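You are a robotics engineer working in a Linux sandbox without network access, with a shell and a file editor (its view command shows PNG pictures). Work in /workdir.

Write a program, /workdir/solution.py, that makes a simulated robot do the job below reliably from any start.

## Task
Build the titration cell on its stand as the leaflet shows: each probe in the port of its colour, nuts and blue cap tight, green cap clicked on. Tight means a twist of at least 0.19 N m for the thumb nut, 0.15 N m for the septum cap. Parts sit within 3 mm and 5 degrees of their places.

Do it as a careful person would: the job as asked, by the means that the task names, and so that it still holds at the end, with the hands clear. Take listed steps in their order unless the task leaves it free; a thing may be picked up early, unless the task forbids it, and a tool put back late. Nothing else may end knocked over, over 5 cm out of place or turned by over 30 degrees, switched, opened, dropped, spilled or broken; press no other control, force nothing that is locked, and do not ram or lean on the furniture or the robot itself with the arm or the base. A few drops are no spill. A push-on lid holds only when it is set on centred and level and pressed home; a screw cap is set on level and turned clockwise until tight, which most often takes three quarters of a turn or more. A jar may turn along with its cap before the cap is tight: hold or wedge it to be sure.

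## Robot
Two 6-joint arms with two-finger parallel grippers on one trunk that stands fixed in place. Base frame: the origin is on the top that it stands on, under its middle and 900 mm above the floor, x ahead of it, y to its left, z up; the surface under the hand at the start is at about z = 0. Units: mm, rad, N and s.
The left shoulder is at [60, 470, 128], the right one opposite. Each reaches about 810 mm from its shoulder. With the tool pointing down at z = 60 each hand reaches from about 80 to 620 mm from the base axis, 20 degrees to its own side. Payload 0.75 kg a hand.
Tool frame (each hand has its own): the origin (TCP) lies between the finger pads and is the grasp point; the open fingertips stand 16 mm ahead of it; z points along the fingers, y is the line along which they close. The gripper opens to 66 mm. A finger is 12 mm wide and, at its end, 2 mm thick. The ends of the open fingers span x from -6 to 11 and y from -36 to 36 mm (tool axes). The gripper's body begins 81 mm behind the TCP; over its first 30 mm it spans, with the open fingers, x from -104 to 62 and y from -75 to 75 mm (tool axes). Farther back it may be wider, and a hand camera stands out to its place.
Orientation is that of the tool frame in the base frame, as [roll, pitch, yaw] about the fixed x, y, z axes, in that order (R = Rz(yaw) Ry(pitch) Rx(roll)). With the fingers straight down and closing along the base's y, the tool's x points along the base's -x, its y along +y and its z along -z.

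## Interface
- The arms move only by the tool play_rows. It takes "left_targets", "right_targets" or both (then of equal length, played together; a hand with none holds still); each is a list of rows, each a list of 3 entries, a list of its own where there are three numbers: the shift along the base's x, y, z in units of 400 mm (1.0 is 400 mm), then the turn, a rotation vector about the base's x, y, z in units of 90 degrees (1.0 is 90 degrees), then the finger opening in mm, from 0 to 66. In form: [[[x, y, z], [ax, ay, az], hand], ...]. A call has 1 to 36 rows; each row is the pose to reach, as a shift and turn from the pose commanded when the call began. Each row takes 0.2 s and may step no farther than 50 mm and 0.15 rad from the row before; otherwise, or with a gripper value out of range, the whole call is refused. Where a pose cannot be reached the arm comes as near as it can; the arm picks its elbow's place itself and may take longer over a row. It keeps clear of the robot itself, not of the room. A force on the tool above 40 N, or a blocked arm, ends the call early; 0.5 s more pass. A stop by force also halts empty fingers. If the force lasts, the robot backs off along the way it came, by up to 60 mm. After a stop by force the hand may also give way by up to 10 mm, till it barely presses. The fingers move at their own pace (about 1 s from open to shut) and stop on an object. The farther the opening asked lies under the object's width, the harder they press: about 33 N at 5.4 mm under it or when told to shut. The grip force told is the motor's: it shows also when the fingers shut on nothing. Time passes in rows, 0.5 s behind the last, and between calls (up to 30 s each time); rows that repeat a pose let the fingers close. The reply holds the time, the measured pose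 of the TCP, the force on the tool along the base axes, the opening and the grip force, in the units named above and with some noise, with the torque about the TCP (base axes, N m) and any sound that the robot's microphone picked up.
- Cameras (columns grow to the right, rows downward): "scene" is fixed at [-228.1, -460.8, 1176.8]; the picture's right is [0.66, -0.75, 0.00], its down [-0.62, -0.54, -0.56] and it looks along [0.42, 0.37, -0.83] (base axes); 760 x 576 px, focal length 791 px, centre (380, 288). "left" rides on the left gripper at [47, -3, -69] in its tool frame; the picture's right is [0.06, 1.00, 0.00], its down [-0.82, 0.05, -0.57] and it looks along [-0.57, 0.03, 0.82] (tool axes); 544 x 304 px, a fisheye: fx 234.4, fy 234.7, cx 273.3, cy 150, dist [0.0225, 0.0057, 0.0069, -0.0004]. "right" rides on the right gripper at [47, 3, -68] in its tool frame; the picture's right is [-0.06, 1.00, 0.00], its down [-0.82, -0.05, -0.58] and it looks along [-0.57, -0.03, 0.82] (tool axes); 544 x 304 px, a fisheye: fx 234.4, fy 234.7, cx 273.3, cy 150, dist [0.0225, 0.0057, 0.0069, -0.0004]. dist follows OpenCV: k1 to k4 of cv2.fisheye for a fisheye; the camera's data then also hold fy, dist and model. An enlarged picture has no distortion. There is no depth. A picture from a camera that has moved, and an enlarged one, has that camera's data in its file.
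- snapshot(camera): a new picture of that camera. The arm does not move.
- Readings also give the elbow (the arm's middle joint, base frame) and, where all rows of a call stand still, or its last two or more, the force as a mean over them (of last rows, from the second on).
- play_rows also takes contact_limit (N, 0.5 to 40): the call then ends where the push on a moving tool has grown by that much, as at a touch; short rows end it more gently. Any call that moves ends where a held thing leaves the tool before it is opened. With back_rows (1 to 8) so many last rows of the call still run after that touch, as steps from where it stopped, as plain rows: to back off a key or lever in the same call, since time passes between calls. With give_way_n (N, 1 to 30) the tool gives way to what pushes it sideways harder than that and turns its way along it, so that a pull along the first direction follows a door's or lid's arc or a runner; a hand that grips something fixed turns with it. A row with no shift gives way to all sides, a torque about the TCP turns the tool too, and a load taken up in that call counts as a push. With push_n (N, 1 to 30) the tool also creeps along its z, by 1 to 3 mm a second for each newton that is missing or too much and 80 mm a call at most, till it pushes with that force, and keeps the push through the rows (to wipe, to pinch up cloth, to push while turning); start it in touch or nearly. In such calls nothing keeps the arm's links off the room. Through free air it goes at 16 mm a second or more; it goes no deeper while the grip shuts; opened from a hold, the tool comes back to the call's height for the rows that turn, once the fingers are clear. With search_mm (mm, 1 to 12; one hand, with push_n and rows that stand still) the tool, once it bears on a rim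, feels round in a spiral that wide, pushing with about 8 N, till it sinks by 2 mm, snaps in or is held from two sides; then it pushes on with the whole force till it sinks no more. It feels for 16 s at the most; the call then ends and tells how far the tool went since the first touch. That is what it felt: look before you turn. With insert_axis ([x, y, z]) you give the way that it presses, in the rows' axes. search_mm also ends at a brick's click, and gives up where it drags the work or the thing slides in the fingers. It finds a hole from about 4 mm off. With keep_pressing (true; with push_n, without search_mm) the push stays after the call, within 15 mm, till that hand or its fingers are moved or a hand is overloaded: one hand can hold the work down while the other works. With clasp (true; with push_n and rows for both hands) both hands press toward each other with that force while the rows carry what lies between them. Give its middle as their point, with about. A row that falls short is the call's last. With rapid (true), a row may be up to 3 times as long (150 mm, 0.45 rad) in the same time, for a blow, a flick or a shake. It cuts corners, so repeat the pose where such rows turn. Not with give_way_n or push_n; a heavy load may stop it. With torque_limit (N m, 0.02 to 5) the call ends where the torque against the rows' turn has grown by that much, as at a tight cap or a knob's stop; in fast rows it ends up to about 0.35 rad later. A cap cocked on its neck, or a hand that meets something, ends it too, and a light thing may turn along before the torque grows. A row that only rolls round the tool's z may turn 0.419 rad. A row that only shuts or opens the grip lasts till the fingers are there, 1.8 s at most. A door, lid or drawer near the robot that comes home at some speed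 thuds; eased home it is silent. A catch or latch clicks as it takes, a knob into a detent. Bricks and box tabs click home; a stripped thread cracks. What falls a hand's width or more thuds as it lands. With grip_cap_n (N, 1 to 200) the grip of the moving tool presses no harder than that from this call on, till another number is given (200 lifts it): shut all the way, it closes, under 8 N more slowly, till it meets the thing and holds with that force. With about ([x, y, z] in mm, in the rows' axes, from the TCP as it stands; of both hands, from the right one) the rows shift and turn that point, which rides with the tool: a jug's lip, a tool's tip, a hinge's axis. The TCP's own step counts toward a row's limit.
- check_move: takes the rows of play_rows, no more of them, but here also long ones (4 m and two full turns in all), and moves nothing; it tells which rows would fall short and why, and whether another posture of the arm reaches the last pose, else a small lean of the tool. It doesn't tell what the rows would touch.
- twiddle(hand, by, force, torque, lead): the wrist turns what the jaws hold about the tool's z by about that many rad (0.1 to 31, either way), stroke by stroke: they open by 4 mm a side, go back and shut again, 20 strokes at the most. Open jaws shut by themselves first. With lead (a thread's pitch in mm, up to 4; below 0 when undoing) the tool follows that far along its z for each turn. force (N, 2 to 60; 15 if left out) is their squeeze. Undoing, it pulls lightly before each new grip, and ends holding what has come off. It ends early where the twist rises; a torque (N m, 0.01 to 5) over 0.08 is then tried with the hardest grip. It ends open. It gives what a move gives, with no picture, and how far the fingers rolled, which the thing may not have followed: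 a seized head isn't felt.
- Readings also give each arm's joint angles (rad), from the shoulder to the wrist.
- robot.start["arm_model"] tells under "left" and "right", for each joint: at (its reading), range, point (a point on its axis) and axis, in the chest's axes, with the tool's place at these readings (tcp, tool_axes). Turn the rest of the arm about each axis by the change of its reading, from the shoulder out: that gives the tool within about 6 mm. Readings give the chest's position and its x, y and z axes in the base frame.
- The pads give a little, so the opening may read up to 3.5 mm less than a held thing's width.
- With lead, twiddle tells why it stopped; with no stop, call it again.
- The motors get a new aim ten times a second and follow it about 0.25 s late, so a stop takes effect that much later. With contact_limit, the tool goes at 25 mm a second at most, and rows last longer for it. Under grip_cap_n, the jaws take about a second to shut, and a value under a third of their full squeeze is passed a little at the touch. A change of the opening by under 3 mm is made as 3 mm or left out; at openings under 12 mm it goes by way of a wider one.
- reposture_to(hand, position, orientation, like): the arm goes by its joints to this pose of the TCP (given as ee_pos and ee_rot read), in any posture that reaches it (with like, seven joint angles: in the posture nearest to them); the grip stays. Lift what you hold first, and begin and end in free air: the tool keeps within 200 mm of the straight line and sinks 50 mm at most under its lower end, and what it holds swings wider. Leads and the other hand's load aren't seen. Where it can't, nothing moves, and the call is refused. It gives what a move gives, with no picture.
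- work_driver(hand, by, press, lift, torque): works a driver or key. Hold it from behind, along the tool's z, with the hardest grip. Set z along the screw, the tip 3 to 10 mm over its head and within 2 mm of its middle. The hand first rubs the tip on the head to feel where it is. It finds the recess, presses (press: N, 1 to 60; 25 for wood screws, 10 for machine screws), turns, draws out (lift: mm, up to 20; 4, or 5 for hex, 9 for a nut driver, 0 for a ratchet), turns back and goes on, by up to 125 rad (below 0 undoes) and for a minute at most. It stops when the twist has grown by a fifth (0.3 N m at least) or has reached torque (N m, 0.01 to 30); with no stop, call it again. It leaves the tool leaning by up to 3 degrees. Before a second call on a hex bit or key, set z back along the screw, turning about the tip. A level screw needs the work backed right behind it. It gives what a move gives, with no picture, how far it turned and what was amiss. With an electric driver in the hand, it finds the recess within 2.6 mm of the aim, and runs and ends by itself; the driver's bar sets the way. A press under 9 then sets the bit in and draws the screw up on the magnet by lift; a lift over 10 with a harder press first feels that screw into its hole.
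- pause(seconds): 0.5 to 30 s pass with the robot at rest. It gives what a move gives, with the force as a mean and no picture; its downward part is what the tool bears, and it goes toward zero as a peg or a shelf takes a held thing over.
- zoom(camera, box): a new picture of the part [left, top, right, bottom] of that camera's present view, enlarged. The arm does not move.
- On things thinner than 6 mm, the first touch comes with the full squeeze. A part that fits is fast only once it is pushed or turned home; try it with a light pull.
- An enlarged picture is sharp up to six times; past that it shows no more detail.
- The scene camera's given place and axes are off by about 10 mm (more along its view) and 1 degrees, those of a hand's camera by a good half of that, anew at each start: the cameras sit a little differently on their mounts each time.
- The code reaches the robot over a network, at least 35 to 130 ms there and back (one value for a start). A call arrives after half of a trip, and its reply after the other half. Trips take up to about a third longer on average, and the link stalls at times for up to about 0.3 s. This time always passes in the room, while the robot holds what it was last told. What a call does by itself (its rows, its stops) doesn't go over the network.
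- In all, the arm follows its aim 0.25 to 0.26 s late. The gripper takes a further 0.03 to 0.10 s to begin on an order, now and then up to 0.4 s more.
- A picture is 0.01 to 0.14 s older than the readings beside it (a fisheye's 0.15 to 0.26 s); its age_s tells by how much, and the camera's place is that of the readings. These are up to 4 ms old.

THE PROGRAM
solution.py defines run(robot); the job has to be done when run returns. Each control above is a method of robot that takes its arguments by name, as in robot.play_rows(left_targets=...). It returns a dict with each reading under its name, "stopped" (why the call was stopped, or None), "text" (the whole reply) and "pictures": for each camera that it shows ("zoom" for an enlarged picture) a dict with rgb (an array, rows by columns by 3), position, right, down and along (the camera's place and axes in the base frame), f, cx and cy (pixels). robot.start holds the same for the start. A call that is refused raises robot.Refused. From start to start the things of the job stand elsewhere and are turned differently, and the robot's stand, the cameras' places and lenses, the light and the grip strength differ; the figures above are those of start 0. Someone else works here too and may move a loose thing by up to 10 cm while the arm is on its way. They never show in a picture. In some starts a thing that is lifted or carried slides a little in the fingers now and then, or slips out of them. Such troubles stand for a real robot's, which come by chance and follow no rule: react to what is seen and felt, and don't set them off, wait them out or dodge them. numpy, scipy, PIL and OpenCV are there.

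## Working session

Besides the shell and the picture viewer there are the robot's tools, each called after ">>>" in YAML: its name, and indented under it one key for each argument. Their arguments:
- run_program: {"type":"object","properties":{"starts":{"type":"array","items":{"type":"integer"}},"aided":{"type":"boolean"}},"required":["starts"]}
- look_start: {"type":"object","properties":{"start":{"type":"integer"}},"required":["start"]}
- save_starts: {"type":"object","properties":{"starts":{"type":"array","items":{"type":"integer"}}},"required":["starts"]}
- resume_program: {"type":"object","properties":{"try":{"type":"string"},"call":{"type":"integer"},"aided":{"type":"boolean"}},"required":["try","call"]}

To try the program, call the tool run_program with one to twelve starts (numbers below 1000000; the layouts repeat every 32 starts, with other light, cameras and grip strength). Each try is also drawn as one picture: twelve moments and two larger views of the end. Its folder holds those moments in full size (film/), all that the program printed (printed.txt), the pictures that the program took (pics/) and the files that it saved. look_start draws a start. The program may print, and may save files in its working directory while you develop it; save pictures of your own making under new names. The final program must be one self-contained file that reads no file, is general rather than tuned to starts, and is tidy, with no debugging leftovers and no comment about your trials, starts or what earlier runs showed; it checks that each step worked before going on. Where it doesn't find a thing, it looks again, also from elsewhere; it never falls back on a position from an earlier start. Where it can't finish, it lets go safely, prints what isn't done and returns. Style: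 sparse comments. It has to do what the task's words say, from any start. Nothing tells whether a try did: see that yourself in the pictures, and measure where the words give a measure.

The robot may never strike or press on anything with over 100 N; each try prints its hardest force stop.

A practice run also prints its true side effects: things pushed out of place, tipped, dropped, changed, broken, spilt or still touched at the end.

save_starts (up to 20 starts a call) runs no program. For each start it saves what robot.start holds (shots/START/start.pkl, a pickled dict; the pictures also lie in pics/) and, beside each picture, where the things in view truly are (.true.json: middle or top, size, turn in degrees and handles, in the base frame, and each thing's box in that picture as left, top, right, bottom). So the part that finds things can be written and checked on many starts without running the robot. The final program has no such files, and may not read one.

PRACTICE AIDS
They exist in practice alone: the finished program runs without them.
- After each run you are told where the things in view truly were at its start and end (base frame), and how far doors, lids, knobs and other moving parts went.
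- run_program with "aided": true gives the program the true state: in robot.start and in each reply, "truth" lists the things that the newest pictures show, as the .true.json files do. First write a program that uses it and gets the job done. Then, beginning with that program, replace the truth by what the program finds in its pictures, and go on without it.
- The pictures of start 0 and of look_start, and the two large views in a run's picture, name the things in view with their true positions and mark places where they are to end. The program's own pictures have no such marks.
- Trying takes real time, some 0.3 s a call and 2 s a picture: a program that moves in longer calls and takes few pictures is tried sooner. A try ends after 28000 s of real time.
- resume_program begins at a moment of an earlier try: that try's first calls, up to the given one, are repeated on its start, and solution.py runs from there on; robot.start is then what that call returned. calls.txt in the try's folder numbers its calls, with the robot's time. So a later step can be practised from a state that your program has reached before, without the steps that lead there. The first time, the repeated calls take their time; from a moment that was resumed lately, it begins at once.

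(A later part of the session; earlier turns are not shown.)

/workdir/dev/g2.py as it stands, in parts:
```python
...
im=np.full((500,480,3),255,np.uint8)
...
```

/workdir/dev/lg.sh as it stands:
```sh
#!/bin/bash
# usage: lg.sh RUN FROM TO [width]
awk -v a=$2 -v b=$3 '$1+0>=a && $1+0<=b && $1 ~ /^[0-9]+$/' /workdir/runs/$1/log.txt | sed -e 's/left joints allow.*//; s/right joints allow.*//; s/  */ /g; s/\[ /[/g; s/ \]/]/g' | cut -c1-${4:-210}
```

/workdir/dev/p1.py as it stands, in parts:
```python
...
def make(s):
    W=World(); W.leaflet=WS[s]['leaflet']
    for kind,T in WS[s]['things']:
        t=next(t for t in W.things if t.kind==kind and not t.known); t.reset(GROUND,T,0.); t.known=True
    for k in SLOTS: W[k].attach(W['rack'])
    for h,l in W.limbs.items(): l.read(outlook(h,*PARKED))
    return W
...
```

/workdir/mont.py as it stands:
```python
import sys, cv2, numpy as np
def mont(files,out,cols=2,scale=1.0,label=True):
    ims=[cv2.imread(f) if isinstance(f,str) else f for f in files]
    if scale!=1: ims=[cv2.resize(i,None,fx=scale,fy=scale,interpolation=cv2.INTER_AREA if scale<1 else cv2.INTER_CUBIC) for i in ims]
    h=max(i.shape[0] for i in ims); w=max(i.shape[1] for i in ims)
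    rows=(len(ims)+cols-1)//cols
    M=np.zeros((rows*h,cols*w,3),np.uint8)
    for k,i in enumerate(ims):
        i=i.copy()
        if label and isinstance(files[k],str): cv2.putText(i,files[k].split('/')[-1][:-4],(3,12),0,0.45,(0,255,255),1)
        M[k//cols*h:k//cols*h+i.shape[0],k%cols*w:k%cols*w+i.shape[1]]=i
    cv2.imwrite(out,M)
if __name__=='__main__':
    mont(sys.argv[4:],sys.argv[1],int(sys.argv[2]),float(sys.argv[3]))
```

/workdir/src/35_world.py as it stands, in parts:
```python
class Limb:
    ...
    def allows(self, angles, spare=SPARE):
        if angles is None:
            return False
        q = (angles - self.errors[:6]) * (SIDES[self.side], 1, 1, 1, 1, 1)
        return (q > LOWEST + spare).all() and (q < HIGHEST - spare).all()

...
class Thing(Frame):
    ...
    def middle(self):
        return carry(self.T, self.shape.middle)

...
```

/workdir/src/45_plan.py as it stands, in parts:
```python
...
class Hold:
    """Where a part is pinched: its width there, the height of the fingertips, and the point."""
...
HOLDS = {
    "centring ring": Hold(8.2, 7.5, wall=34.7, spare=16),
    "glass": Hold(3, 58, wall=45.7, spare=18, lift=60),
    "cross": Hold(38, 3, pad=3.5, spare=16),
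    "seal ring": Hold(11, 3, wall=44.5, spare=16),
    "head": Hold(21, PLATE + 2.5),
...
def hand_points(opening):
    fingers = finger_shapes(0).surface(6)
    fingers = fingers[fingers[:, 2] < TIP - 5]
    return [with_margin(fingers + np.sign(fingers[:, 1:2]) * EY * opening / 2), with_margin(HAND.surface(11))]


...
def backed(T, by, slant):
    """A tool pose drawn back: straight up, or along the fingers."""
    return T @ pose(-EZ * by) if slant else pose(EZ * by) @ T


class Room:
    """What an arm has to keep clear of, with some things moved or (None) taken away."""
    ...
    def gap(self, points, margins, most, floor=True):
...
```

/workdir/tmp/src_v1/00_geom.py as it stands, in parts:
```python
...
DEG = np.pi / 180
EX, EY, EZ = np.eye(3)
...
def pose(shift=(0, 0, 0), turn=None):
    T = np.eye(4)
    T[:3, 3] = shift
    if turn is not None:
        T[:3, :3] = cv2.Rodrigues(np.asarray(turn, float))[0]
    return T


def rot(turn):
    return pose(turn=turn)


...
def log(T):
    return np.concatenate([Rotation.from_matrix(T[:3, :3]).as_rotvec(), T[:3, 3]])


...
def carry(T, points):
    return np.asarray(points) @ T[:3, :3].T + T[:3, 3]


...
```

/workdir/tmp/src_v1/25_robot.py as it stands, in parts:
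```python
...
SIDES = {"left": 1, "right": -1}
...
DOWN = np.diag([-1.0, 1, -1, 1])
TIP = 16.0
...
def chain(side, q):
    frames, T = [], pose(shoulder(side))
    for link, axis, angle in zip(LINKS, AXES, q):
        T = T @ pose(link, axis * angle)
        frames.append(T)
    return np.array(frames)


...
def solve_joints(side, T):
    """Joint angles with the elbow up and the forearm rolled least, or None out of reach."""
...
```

```bash
cd /workdir; dev/lg.sh 017_start10 126 200 150 | grep -B1 DEPTH | grep -v '^--'; cd runs/017_start10/ov; python - <<'EOF'
import sys,cv2,re
sys.path.insert(0,'/workdir')
from mont import mont
ns=[int(l.split()[0])+1 for l in open('../log.txt') if 'DEPTH' in l]
import glob
P=sorted(glob.glob('../pics/*zoom*.png')); print(len(P),P[:3],ns)
mont([cv2.imread('%03d.jpg'%n) for n in ns[:6]],'/workdir/tmp/a.png',3)
EOF
```

```text
135 . play r 13 t256 p [288.9 -65.1 60.6] F [-0.4 0.7 2.] Mz 0.00 q0.95 w 0.00 22.90 
135 DEPTH 0 0 0 [0.31 0.18 43.04] None
142 . play r 13 t265 p [288.3 -65.5 60.9] F [-0.3 -0.6 1.8] Mz 0.00 q0.96 w 14.00 0.10 
142 DEPTH 14 0 0 [-0.11 -0.21 42.97] None
149 . play r 13 t273 p [288.6 -65.6 72.9] F [-0.9 -2.1 -0.8] Mz -0.02 q0.96 w 21.10 0.00 stopped in row 9 (right hand): the force on the tool changed 
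149 DEPTH 22 0 0 [-0.07 -0.56 55.09] stopped
156 . play r 13 t281 p [289.3 -63.2 83.] F [0.2 -1.5 0.6] Mz -0.01 q0.96 w 29.30 0.20 stopped in row 7 (right hand): the force on the tool changed by 
156 DEPTH 30 0 0 [1.41 1.6 64.85] stopped
165 . play r 13 t290 p [288.4 -65. 96.] F [-0.7 -1.4 -0.5] Mz 0.00 q0.95 w 43.20 0.10 stopped in row 4 (right hand): the force on the tool changed by 
165 DEPTH 44 0 0 [-0.32 -0.19 77.71] stopped
175 . play r 13 t303 p [278.1 -65.9 63.] F [2.5 1.8 5.5] Mz 0.02 q0.97 w 13.90 0.10 
175 DEPTH 14 -12 0 [-10.42 -0.6 45.02] None
182 . play r 13 t312 p [299.4 -64.6 61.1] F [-0.7 -0.3 1.5] Mz -0.06 q0.94 w 13.90 0.00 
182 DEPTH 14 12 0 [11.61 -0.2 42.89] None
189 . play r 13 t322 p [295.9 -63.5 61.9] F [-0.1 -0.1 3.] Mz -0.05 q1.07 w 14.00 0.20 
189 DEPTH 14 12 9 [11.4 -0.59 42.81] None
196 . play r 13 t332 p [279.4 -67.6 58.6] F [0.6 0.3 1.7] Mz 0.03 q0.87 w 14.00 0.00 
196 DEPTH 14 -12 -9 [-12.11 -0.31 43.18] None
20 ['../pics/155_zoom.png', '../pics/157_zoom.png', '../pics/160_zoom.png'] [136, 143, 150, 157, 166, 176, 183, 190, 197]
```

View /workdir/tmp/a.png

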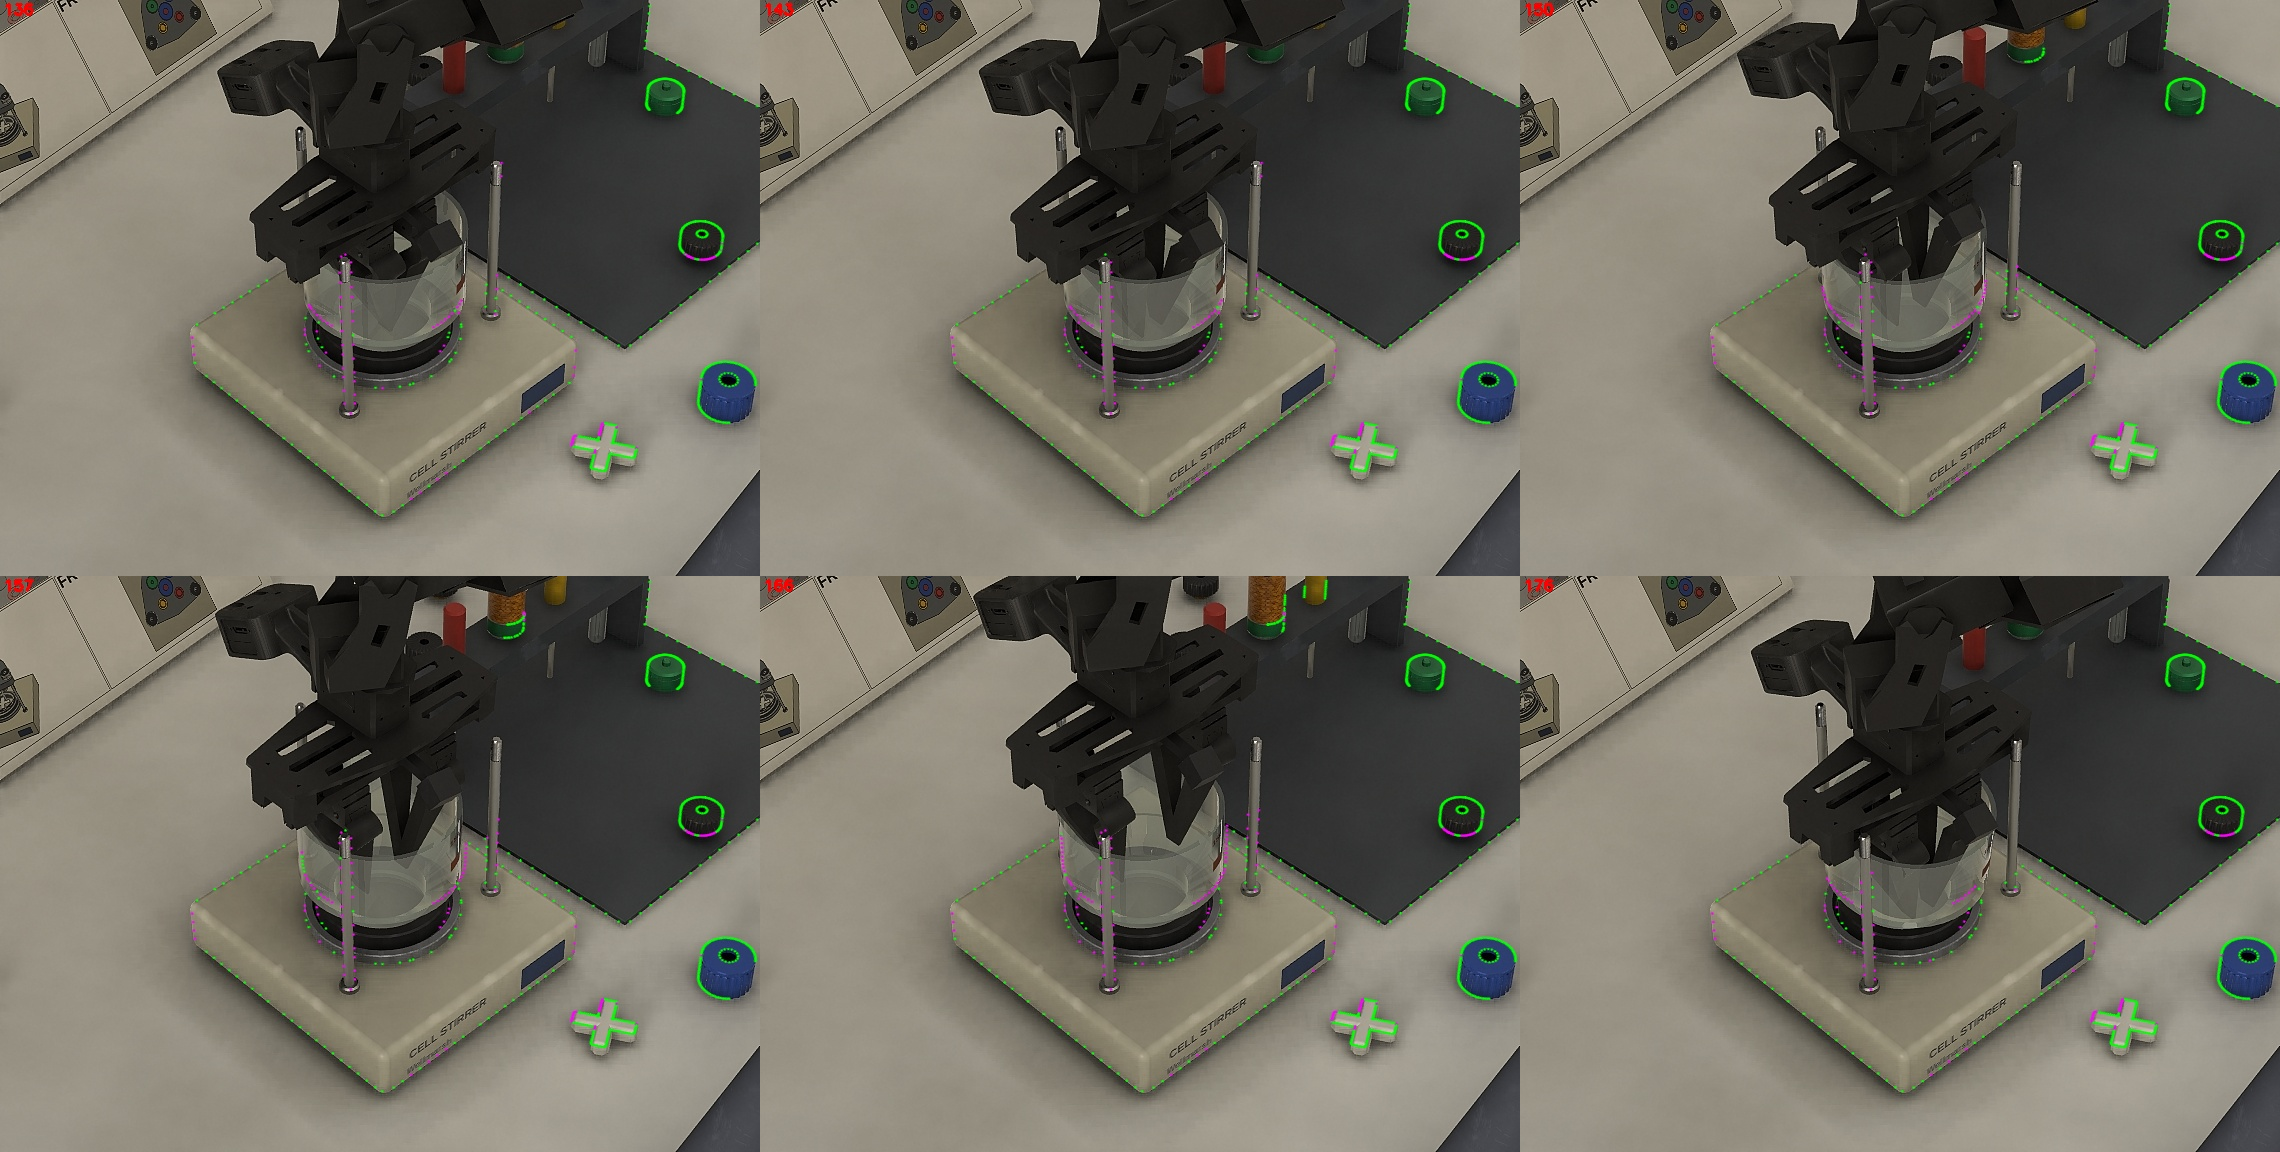

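```bash
cd /workdir/dev; cat > p3.py <<'EOF'
from p1 import *
import itertools
cases=[(2,'cross'),(4,'cross'),(14,'cross'),(18,'cross'),(3,'septum'),(5,'nut'),(7,'nut'),(19,'cross'),(19,'green cap')]
def grip(hold,tilt,yaw,lean=0,back=0):
    t=tilt*DEG; h=hold.tips+8*np.cos(t)+max((9.5-hold.pad)*np.sin(t),-(hold.pad+2.5)*np.sin(t))+abs(np.sin(lean*DEG))*(hold.opening/2)
    return rot(EZ*yaw*DEG)@pose((-back,0,h))@rot(EX*lean*DEG)@rot(-EY*t)@DOWN@pose((-hold.pad,0,8-TIP))
def raw_gap(R,q,opening):
    fr=chain(R.side,q); cl=[(fr[-1],p) for p in hand_points(round(opening))]+[(fr[2],R.FOREARM_POINTS)]
    return min(R.gap(carry(T,p[:,:3]),p[:,3]*.4,12) for T,p in cl)
for s,kind in cases:
    W=make(s)
    for th in [t for t in W.things if t.kind==kind]:
        hold=Hold(HOLDS[kind].width,HOLDS[kind].tips,pad=HOLDS[kind].pad,spare=10); res={}
        for side in SIDES:
            R=Room(W,side,{th:None})
            yaws=[a+b for a in range(0,360,90) for b in (-12,0,12)] if kind=='cross' else range(0,360,10)
            for tilt,yaw,lean in itertools.product(range(-48,55,6),yaws,(0,-15,15)):
                T=th.T@grip(hold,tilt,yaw,lean); q=solve_joints(side,T)
                if not R.limb.allows(q) or abs(q[4])<.2: continue
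                g0=raw_gap(R,q,hold.opening)
                if g0<-12: continue
                for mode,col,slant in (('up',50,False),('slant',50,True)):
                    qs=[solve_joints(side,backed(T,col*k,slant)) for k in (.5,1)]
                    if not all(map(R.limb.allows,qs)): continue
                    g=min([g0]+[raw_gap(R,x,hold.opening) for x in qs])
                    key=(mode,'neg' if tilt<0 else 'pos','lean' if lean else 'flat')
                    if g>res.get(key,(-99,))[0]: res[key]=(round(g),side[0],tilt,yaw,lean)
        print(s,kind,th.middle.round())
        for k in sorted(res): print('     ',k,res[k])
EOF
time python p3.py
```

```text
2 cross [ 480. -227.    6.]
      ('slant', 'neg', 'flat') (8, 'r', -24, 102, 0)
      ('slant', 'neg', 'lean') (8, 'r', -6, 180, 15)
      ('slant', 'pos', 'flat') (8, 'r', 30, 282, 0)
      ('slant', 'pos', 'lean') (8, 'r', 18, 0, -15)
      ('up', 'neg', 'flat') (8, 'r', -24, 168, 0)
      ('up', 'neg', 'lean') (8, 'r', -6, 180, 15)
      ('up', 'pos', 'flat') (8, 'r', 30, 282, 0)
      ('up', 'pos', 'lean') (8, 'r', 18, 0, -15)
4 cross [703.  65.   6.]
14 cross [505.  -5.   6.]
      ('slant', 'neg', 'flat') (-7, 'r', -18, 270, 0)
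      ('slant', 'neg', 'lean') (8, 'l', -18, 192, 15)
      ('slant', 'pos', 'flat') (-6, 'r', 24, 102, 0)
      ('slant', 'pos', 'lean') (8, 'l', 18, -12, -15)
      ('up', 'neg', 'flat') (-7, 'r', -24, 270, 0)
      ('up', 'neg', 'lean') (8, 'l', -18, 192, 15)
      ('up', 'pos', 'flat') (-5, 'l', 24, -12, 0)
      ('up', 'pos', 'lean') (8, 'l', 18, -12, -15)
18 cross [ 19. -86.   6.]
      ('slant', 'neg', 'flat') (6, 'r', -42, 258, 0)
      ('slant', 'neg', 'lean') (6, 'r', -42, 258, 15)
      ('slant', 'pos', 'flat') (6, 'r', 48, 78, 0)
      ('slant', 'pos', 'lean') (6, 'r', 42, 90, -15)
      ('up', 'neg', 'flat') (6, 'r', -42, 258, 0)
      ('up', 'neg', 'lean') (6, 'r', -42, 258, 15)
      ('up', 'pos', 'flat') (6, 'r', 48, 78, 0)
      ('up', 'pos', 'lean') (6, 'r', 42, 90, -15)
3 septum [539.  89.  11.]
      ('slant', 'neg', 'flat') (-5, 'l', -12, 290, 0)
      ('slant', 'neg', 'lean') (-2, 'l', -24, 170, -15)
      ('slant', 'pos', 'flat') (-5, 'l', 12, 130, 0)
      ('slant', 'pos', 'lean') (-1, 'l', 24, 350, 15)
      ('up', 'neg', 'flat') (-5, 'l', -12, 290, 0)
      ('up', 'neg', 'lean') (-3, 'l', -18, 170, -15)
      ('up', 'pos', 'flat') (-7, 'l', 12, 100, 0)
      ('up', 'pos', 'lean') (-3, 'l', 54, 30, -15)
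5 nut [ 601. -118.    8.]
      ('slant', 'neg', 'flat') (-7, 'r', -48, 140, 0)
      ('slant', 'neg', 'lean') (-4, 'r', -42, 130, -15)
      ('slant', 'pos', 'flat') (-6, 'r', 54, 320, 0)
      ('slant', 'pos', 'lean') (-3, 'r', 54, 310, 15)
      ('up', 'neg', 'flat') (-7, 'r', -48, 140, 0)
      ('up', 'neg', 'lean') (-4, 'r', -42, 130, -15)
      ('up', 'pos', 'flat') (-6, 'r', 54, 320, 0)
      ('up', 'pos', 'lean') (-3, 'r', 54, 310, 15)
5 nut [463. -63.   8.]
      ('slant', 'neg', 'flat') (-4, 'r', -48, 190, 0)
      ('slant', 'neg', 'lean') (3, 'r', -42, 180, -15)
      ('slant', 'pos', 'flat') (-3, 'r', 48, 10, 0)
      ('slant', 'pos', 'lean') (4, 'r', 48, 30, -15)
      ('up', 'neg', 'flat') (1, 'r', -42, 200, 0)
      ('up', 'neg', 'lean') (2, 'r', -42, 180, -15)
      ('up', 'pos', 'flat') (3, 'r', 48, 20, 0)
      ('up', 'pos', 'lean') (4, 'r', 48, 30, -15)
5 nut [ 377. -198.   12.]
      ('slant', 'neg', 'flat') (10, 'r', -24, 260, 0)
      ('slant', 'neg', 'lean') (9, 'r', -12, 280, -15)
      ('slant', 'pos', 'flat') (10, 'r', 18, 90, 0)
      ('slant', 'pos', 'lean') (10, 'r', 6, 110, 15)
      ('up', 'neg', 'flat') (10, 'r', -24, 270, 0)
      ('up', 'neg', 'lean') (9, 'r', -12, 280, -15)
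      ('up', 'pos', 'flat') (10, 'r', 18, 90, 0)
      ('up', 'pos', 'lean') (10, 'r', 6, 110, 15)
7 nut [ 227. -409.    8.]
      ('slant', 'neg', 'flat') (7, 'r', -6, 40, 0)
      ('slant', 'neg', 'lean') (9, 'r', -6, 60, 15)
      ('slant', 'pos', 'flat') (7, 'r', 0, 80, 0)
      ('slant', 'pos', 'lean') (9, 'r', 0, 110, -15)
      ('up', 'neg', 'flat') (7, 'r', -6, 40, 0)
      ('up', 'neg', 'lean') (9, 'r', -6, 60, 15)
      ('up', 'pos', 'flat') (7, 'r', 0, 80, 0)
      ('up', 'pos', 'lean') (9, 'r', 0, 110, -15)
7 nut [  87. -328.    8.]
      ('slant', 'neg', 'flat') (9, 'r', -18, 350, 0)
      ('slant', 'neg', 'lean') (9, 'r', -6, 40, 15)
      ('slant', 'pos', 'flat') (9, 'r', 24, 130, 0)
      ('slant', 'pos', 'lean') (9, 'r', 0, 50, 15)
      ('up', 'neg', 'flat') (9, 'r', -18, 350, 0)
      ('up', 'neg', 'lean') (9, 'r', -6, 40, 15)
      ('up', 'pos', 'flat') (9, 'r', 24, 130, 0)
      ('up', 'pos', 'lean') (9, 'r', 0, 50, 15)
7 nut [  55. -185.    8.]
      ('slant', 'neg', 'flat') (9, 'r', -24, 30, 0)
      ('slant', 'neg', 'lean') (8, 'r', -18, 350, -15)
      ('slant', 'pos', 'flat') (9, 'r', 24, 210, 0)
      ('slant', 'pos', 'lean') (8, 'r', 18, 270, -15)
      ('up', 'neg', 'flat') (9, 'r', -24, 30, 0)
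      ('up', 'neg', 'lean') (8, 'r', -18, 350, -15)
      ('up', 'pos', 'flat') (9, 'r', 24, 210, 0)
      ('up', 'pos', 'lean') (8, 'r', 18, 270, -15)
19 cross [ 506. -256.    6.]
      ('slant', 'neg', 'flat') (-4, 'r', -6, 78, 0)
      ('slant', 'neg', 'lean') (-3, 'r', -6, 180, 15)
      ('slant', 'pos', 'flat') (-3, 'r', 12, 258, 0)
      ('slant', 'pos', 'lean') (0, 'r', 0, -12, 15)
      ('up', 'neg', 'flat') (-4, 'r', -6, 78, 0)
      ('up', 'neg', 'lean') (-3, 'r', -6, 180, 15)
      ('up', 'pos', 'flat') (-3, 'r', 12, 258, 0)
      ('up', 'pos', 'lean') (0, 'r', 0, -12, 15)
19 green cap [  55. -293.   10.]
      ('slant', 'neg', 'flat') (9, 'r', -18, 60, 0)
      ('slant', 'neg', 'lean') (8, 'r', -6, 140, 15)
      ('slant', 'pos', 'flat') (9, 'r', 18, 240, 0)
      ('slant', 'pos', 'lean') (8, 'r', 0, 150, 15)
      ('up', 'neg', 'flat') (9, 'r', -18, 60, 0)
      ('up', 'neg', 'lean') (8, 'r', -6, 140, 15)
      ('up', 'pos', 'flat') (9, 'r', 18, 240, 0)
      ('up', 'pos', 'lean') (8, 'r', 0, 150, 15)
real	0m29.106s
user	0m29.157s
sys	0m0.064s
```

```bash
cd /workdir; cat dev/g1.py dev/g2.py dev/worlds.py; ls shots; python - <<'EOF'
import sys,cv2,glob
sys.path.insert(0,'/workdir')
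from mont import mont
ims=[]
for s in (5,19,7,4):
    f=glob.glob('/workdir/shots/%d/pics/*scene.png'%s)[0]; im=cv2.imread(f); ims.append(cv2.resize(im[30:400,100:700],None,fx=1.6,fy=1.6,interpolation=cv2.INTER_CUBIC))
mont(ims,'/workdir/tmp/a.png',2)
EOF
```

```text
from lib import *
import re,collections
S=[o for f in glob.glob('../runs/012_*/log.pkl') for o in pickle.load(open(f,'rb'))]
why=collections.Counter(); G=[]
for s,q,t in S:
    m=re.search(r'short: row ([\d, ]+) \(row \d: ([^;]*);',t)
    why[m.group(2) if m else t[:40]]+=1
    if not m: G.append((s,q,0,0))
    elif 'body' in m.group(2):
        rows=[int(x) for x in m.group(1).split(',')]; q0=outlook(s,330,-10,300)
        G.append((s,q0+(q-q0)*rows[0]/8,1,float(re.search(r'short by ([\d.]+)',t).group(1))))
        if rows[0]>1: G.append((s,q0+(q-q0)*(rows[0]-1)/8,0,0))
print(why,len(G)); pickle.dump(G,open('guard.pkl','wb'))
ims=[]
for lo,hi in ((0,70),(70,130),(130,200),(200,280),(280,400)):
    im=np.full((520,640,3),255,np.uint8)
    for s,q,b,d in G:
        T=chain(s,q)[-1]; p=T[:3,3]
        if lo<=p[2]<hi and T[2,2]<-.99: cv2.circle(im,(int(400-p[1]*SIDES[s]*.6),int(420-p[0]*.6)),2,(0,0,255) if b else (0,170,0),-1)
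    cv2.drawMarker(im,(400,420),(0,0,0)); cv2.drawMarker(im,(int(400-470*.6),int(420-36)),(0,0,0)); cv2.putText(im,'z %d-%d'%(lo,hi),(5,20),0,.6,(0,0,0)); ims.append(im)
mont(ims,'../tmp/a.png',3)
from lib import *
G=pickle.load(open('guard.pkl','rb')); ims=[]
for side in SIDES:
  for sg in (-1,1):
    im=np.full((500,480,3),255,np.uint8)
    for s,q,b,d in G:
        if s==side and q[0]*sg>50*DEG: cv2.circle(im,(int((abs(q[0])/DEG-50)*10),int(250-q[1]/DEG*3.3)),2,(0,0,255) if b else (0,170,0),-1)
    for a in range(50,100,5): cv2.putText(im,str(a),((a-50)*10,495),0,.4,(0,0,0)); cv2.line(im,((a-50)*10,480),((a-50)*10,0),(220,220,220))
    for a in range(-60,70,20): cv2.putText(im,str(a),(450,int(250-a*3.3)),0,.4,(0,0,0))
    cv2.putText(im,'%s %d'%(side,sg),(5,20),0,.6,(0,0,0)); ims.append(im)
im=np.full((500,480,3),255,np.uint8)
for s,q,b,d in G:
    if abs(q[0])<66*DEG:
        T=chain(s,q)[-1]; r=reach(s,T[:3,3])
        if r<260: cv2.circle(im,(int((r-120)*3),int(480-T[2,3]*1.5)),2 if T[2,2]<-.999 else 4,(0,0,255) if b else (0,170,0),-1)
for a in range(120,260,20): cv2.putText(im,str(a),((a-120)*3,495),0,.4,(0,0,0))
ims.append(im); mont(ims,'../tmp/a.png',3)
for s,q,b,d in G:
    if b and abs(q[0])<70*DEG: T=chain(s,q)[-1]; print(s[0],(q/DEG).round(),'r%d z%d'%(reach(s,T[:3,3]),T[2,3]),d,end=' | ')
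"""True worlds of starts 0..19 -> worlds.pkl"""
from cl import *
from d4pose import rack_pose
out={}
for s in range(20):
    D=pickle.load(open(f'../shots/{s}/start.pkl','rb')); T={}
    for f in glob.glob(f'../shots/{s}/pics/*.true.json'):
        for u in json.load(open(f))['things']: T[(u['name'],tuple(u['centre']))]=u
    truth=list(T.values())
    try: truth=pickle.load(open(f'../runs/008_start{s}/log.pkl','rb'))['start']['truth']
    except Exception: pass
    W=World(); W.take_in('scene',D['pictures']['scene']); W.find_leaflet()
    c=[c for c in C if c['s']==s and c['tag']=='full']
    if c: W=world_of(c[0])[0]; W.leaflet=None; W.find_leaflet()
    if W.leaflet_score<.54 or abs(W.leaflet[1,3])>400: W.leaflet=pose([580,80,0],-EZ*np.pi/2)
    things=[(NAMES[u['name']],true_pose(u)) for u in truth]; R=rack_pose(truth)
    if R is not None and 'rack' not in dict(things): things.append(('rack',R))
    out[s]=dict(things=things,leaflet=W.leaflet); print(s,len(things),set(SHAPES)-set(dict(things)),round(W.leaflet_score,2),W.leaflet[:2,3])
pickle.dump(out,open('worlds.pkl','wb'))
0
1
10
11
12
13
14
15
16
17
18
19
2
3
4
5
6
7
8
9
```

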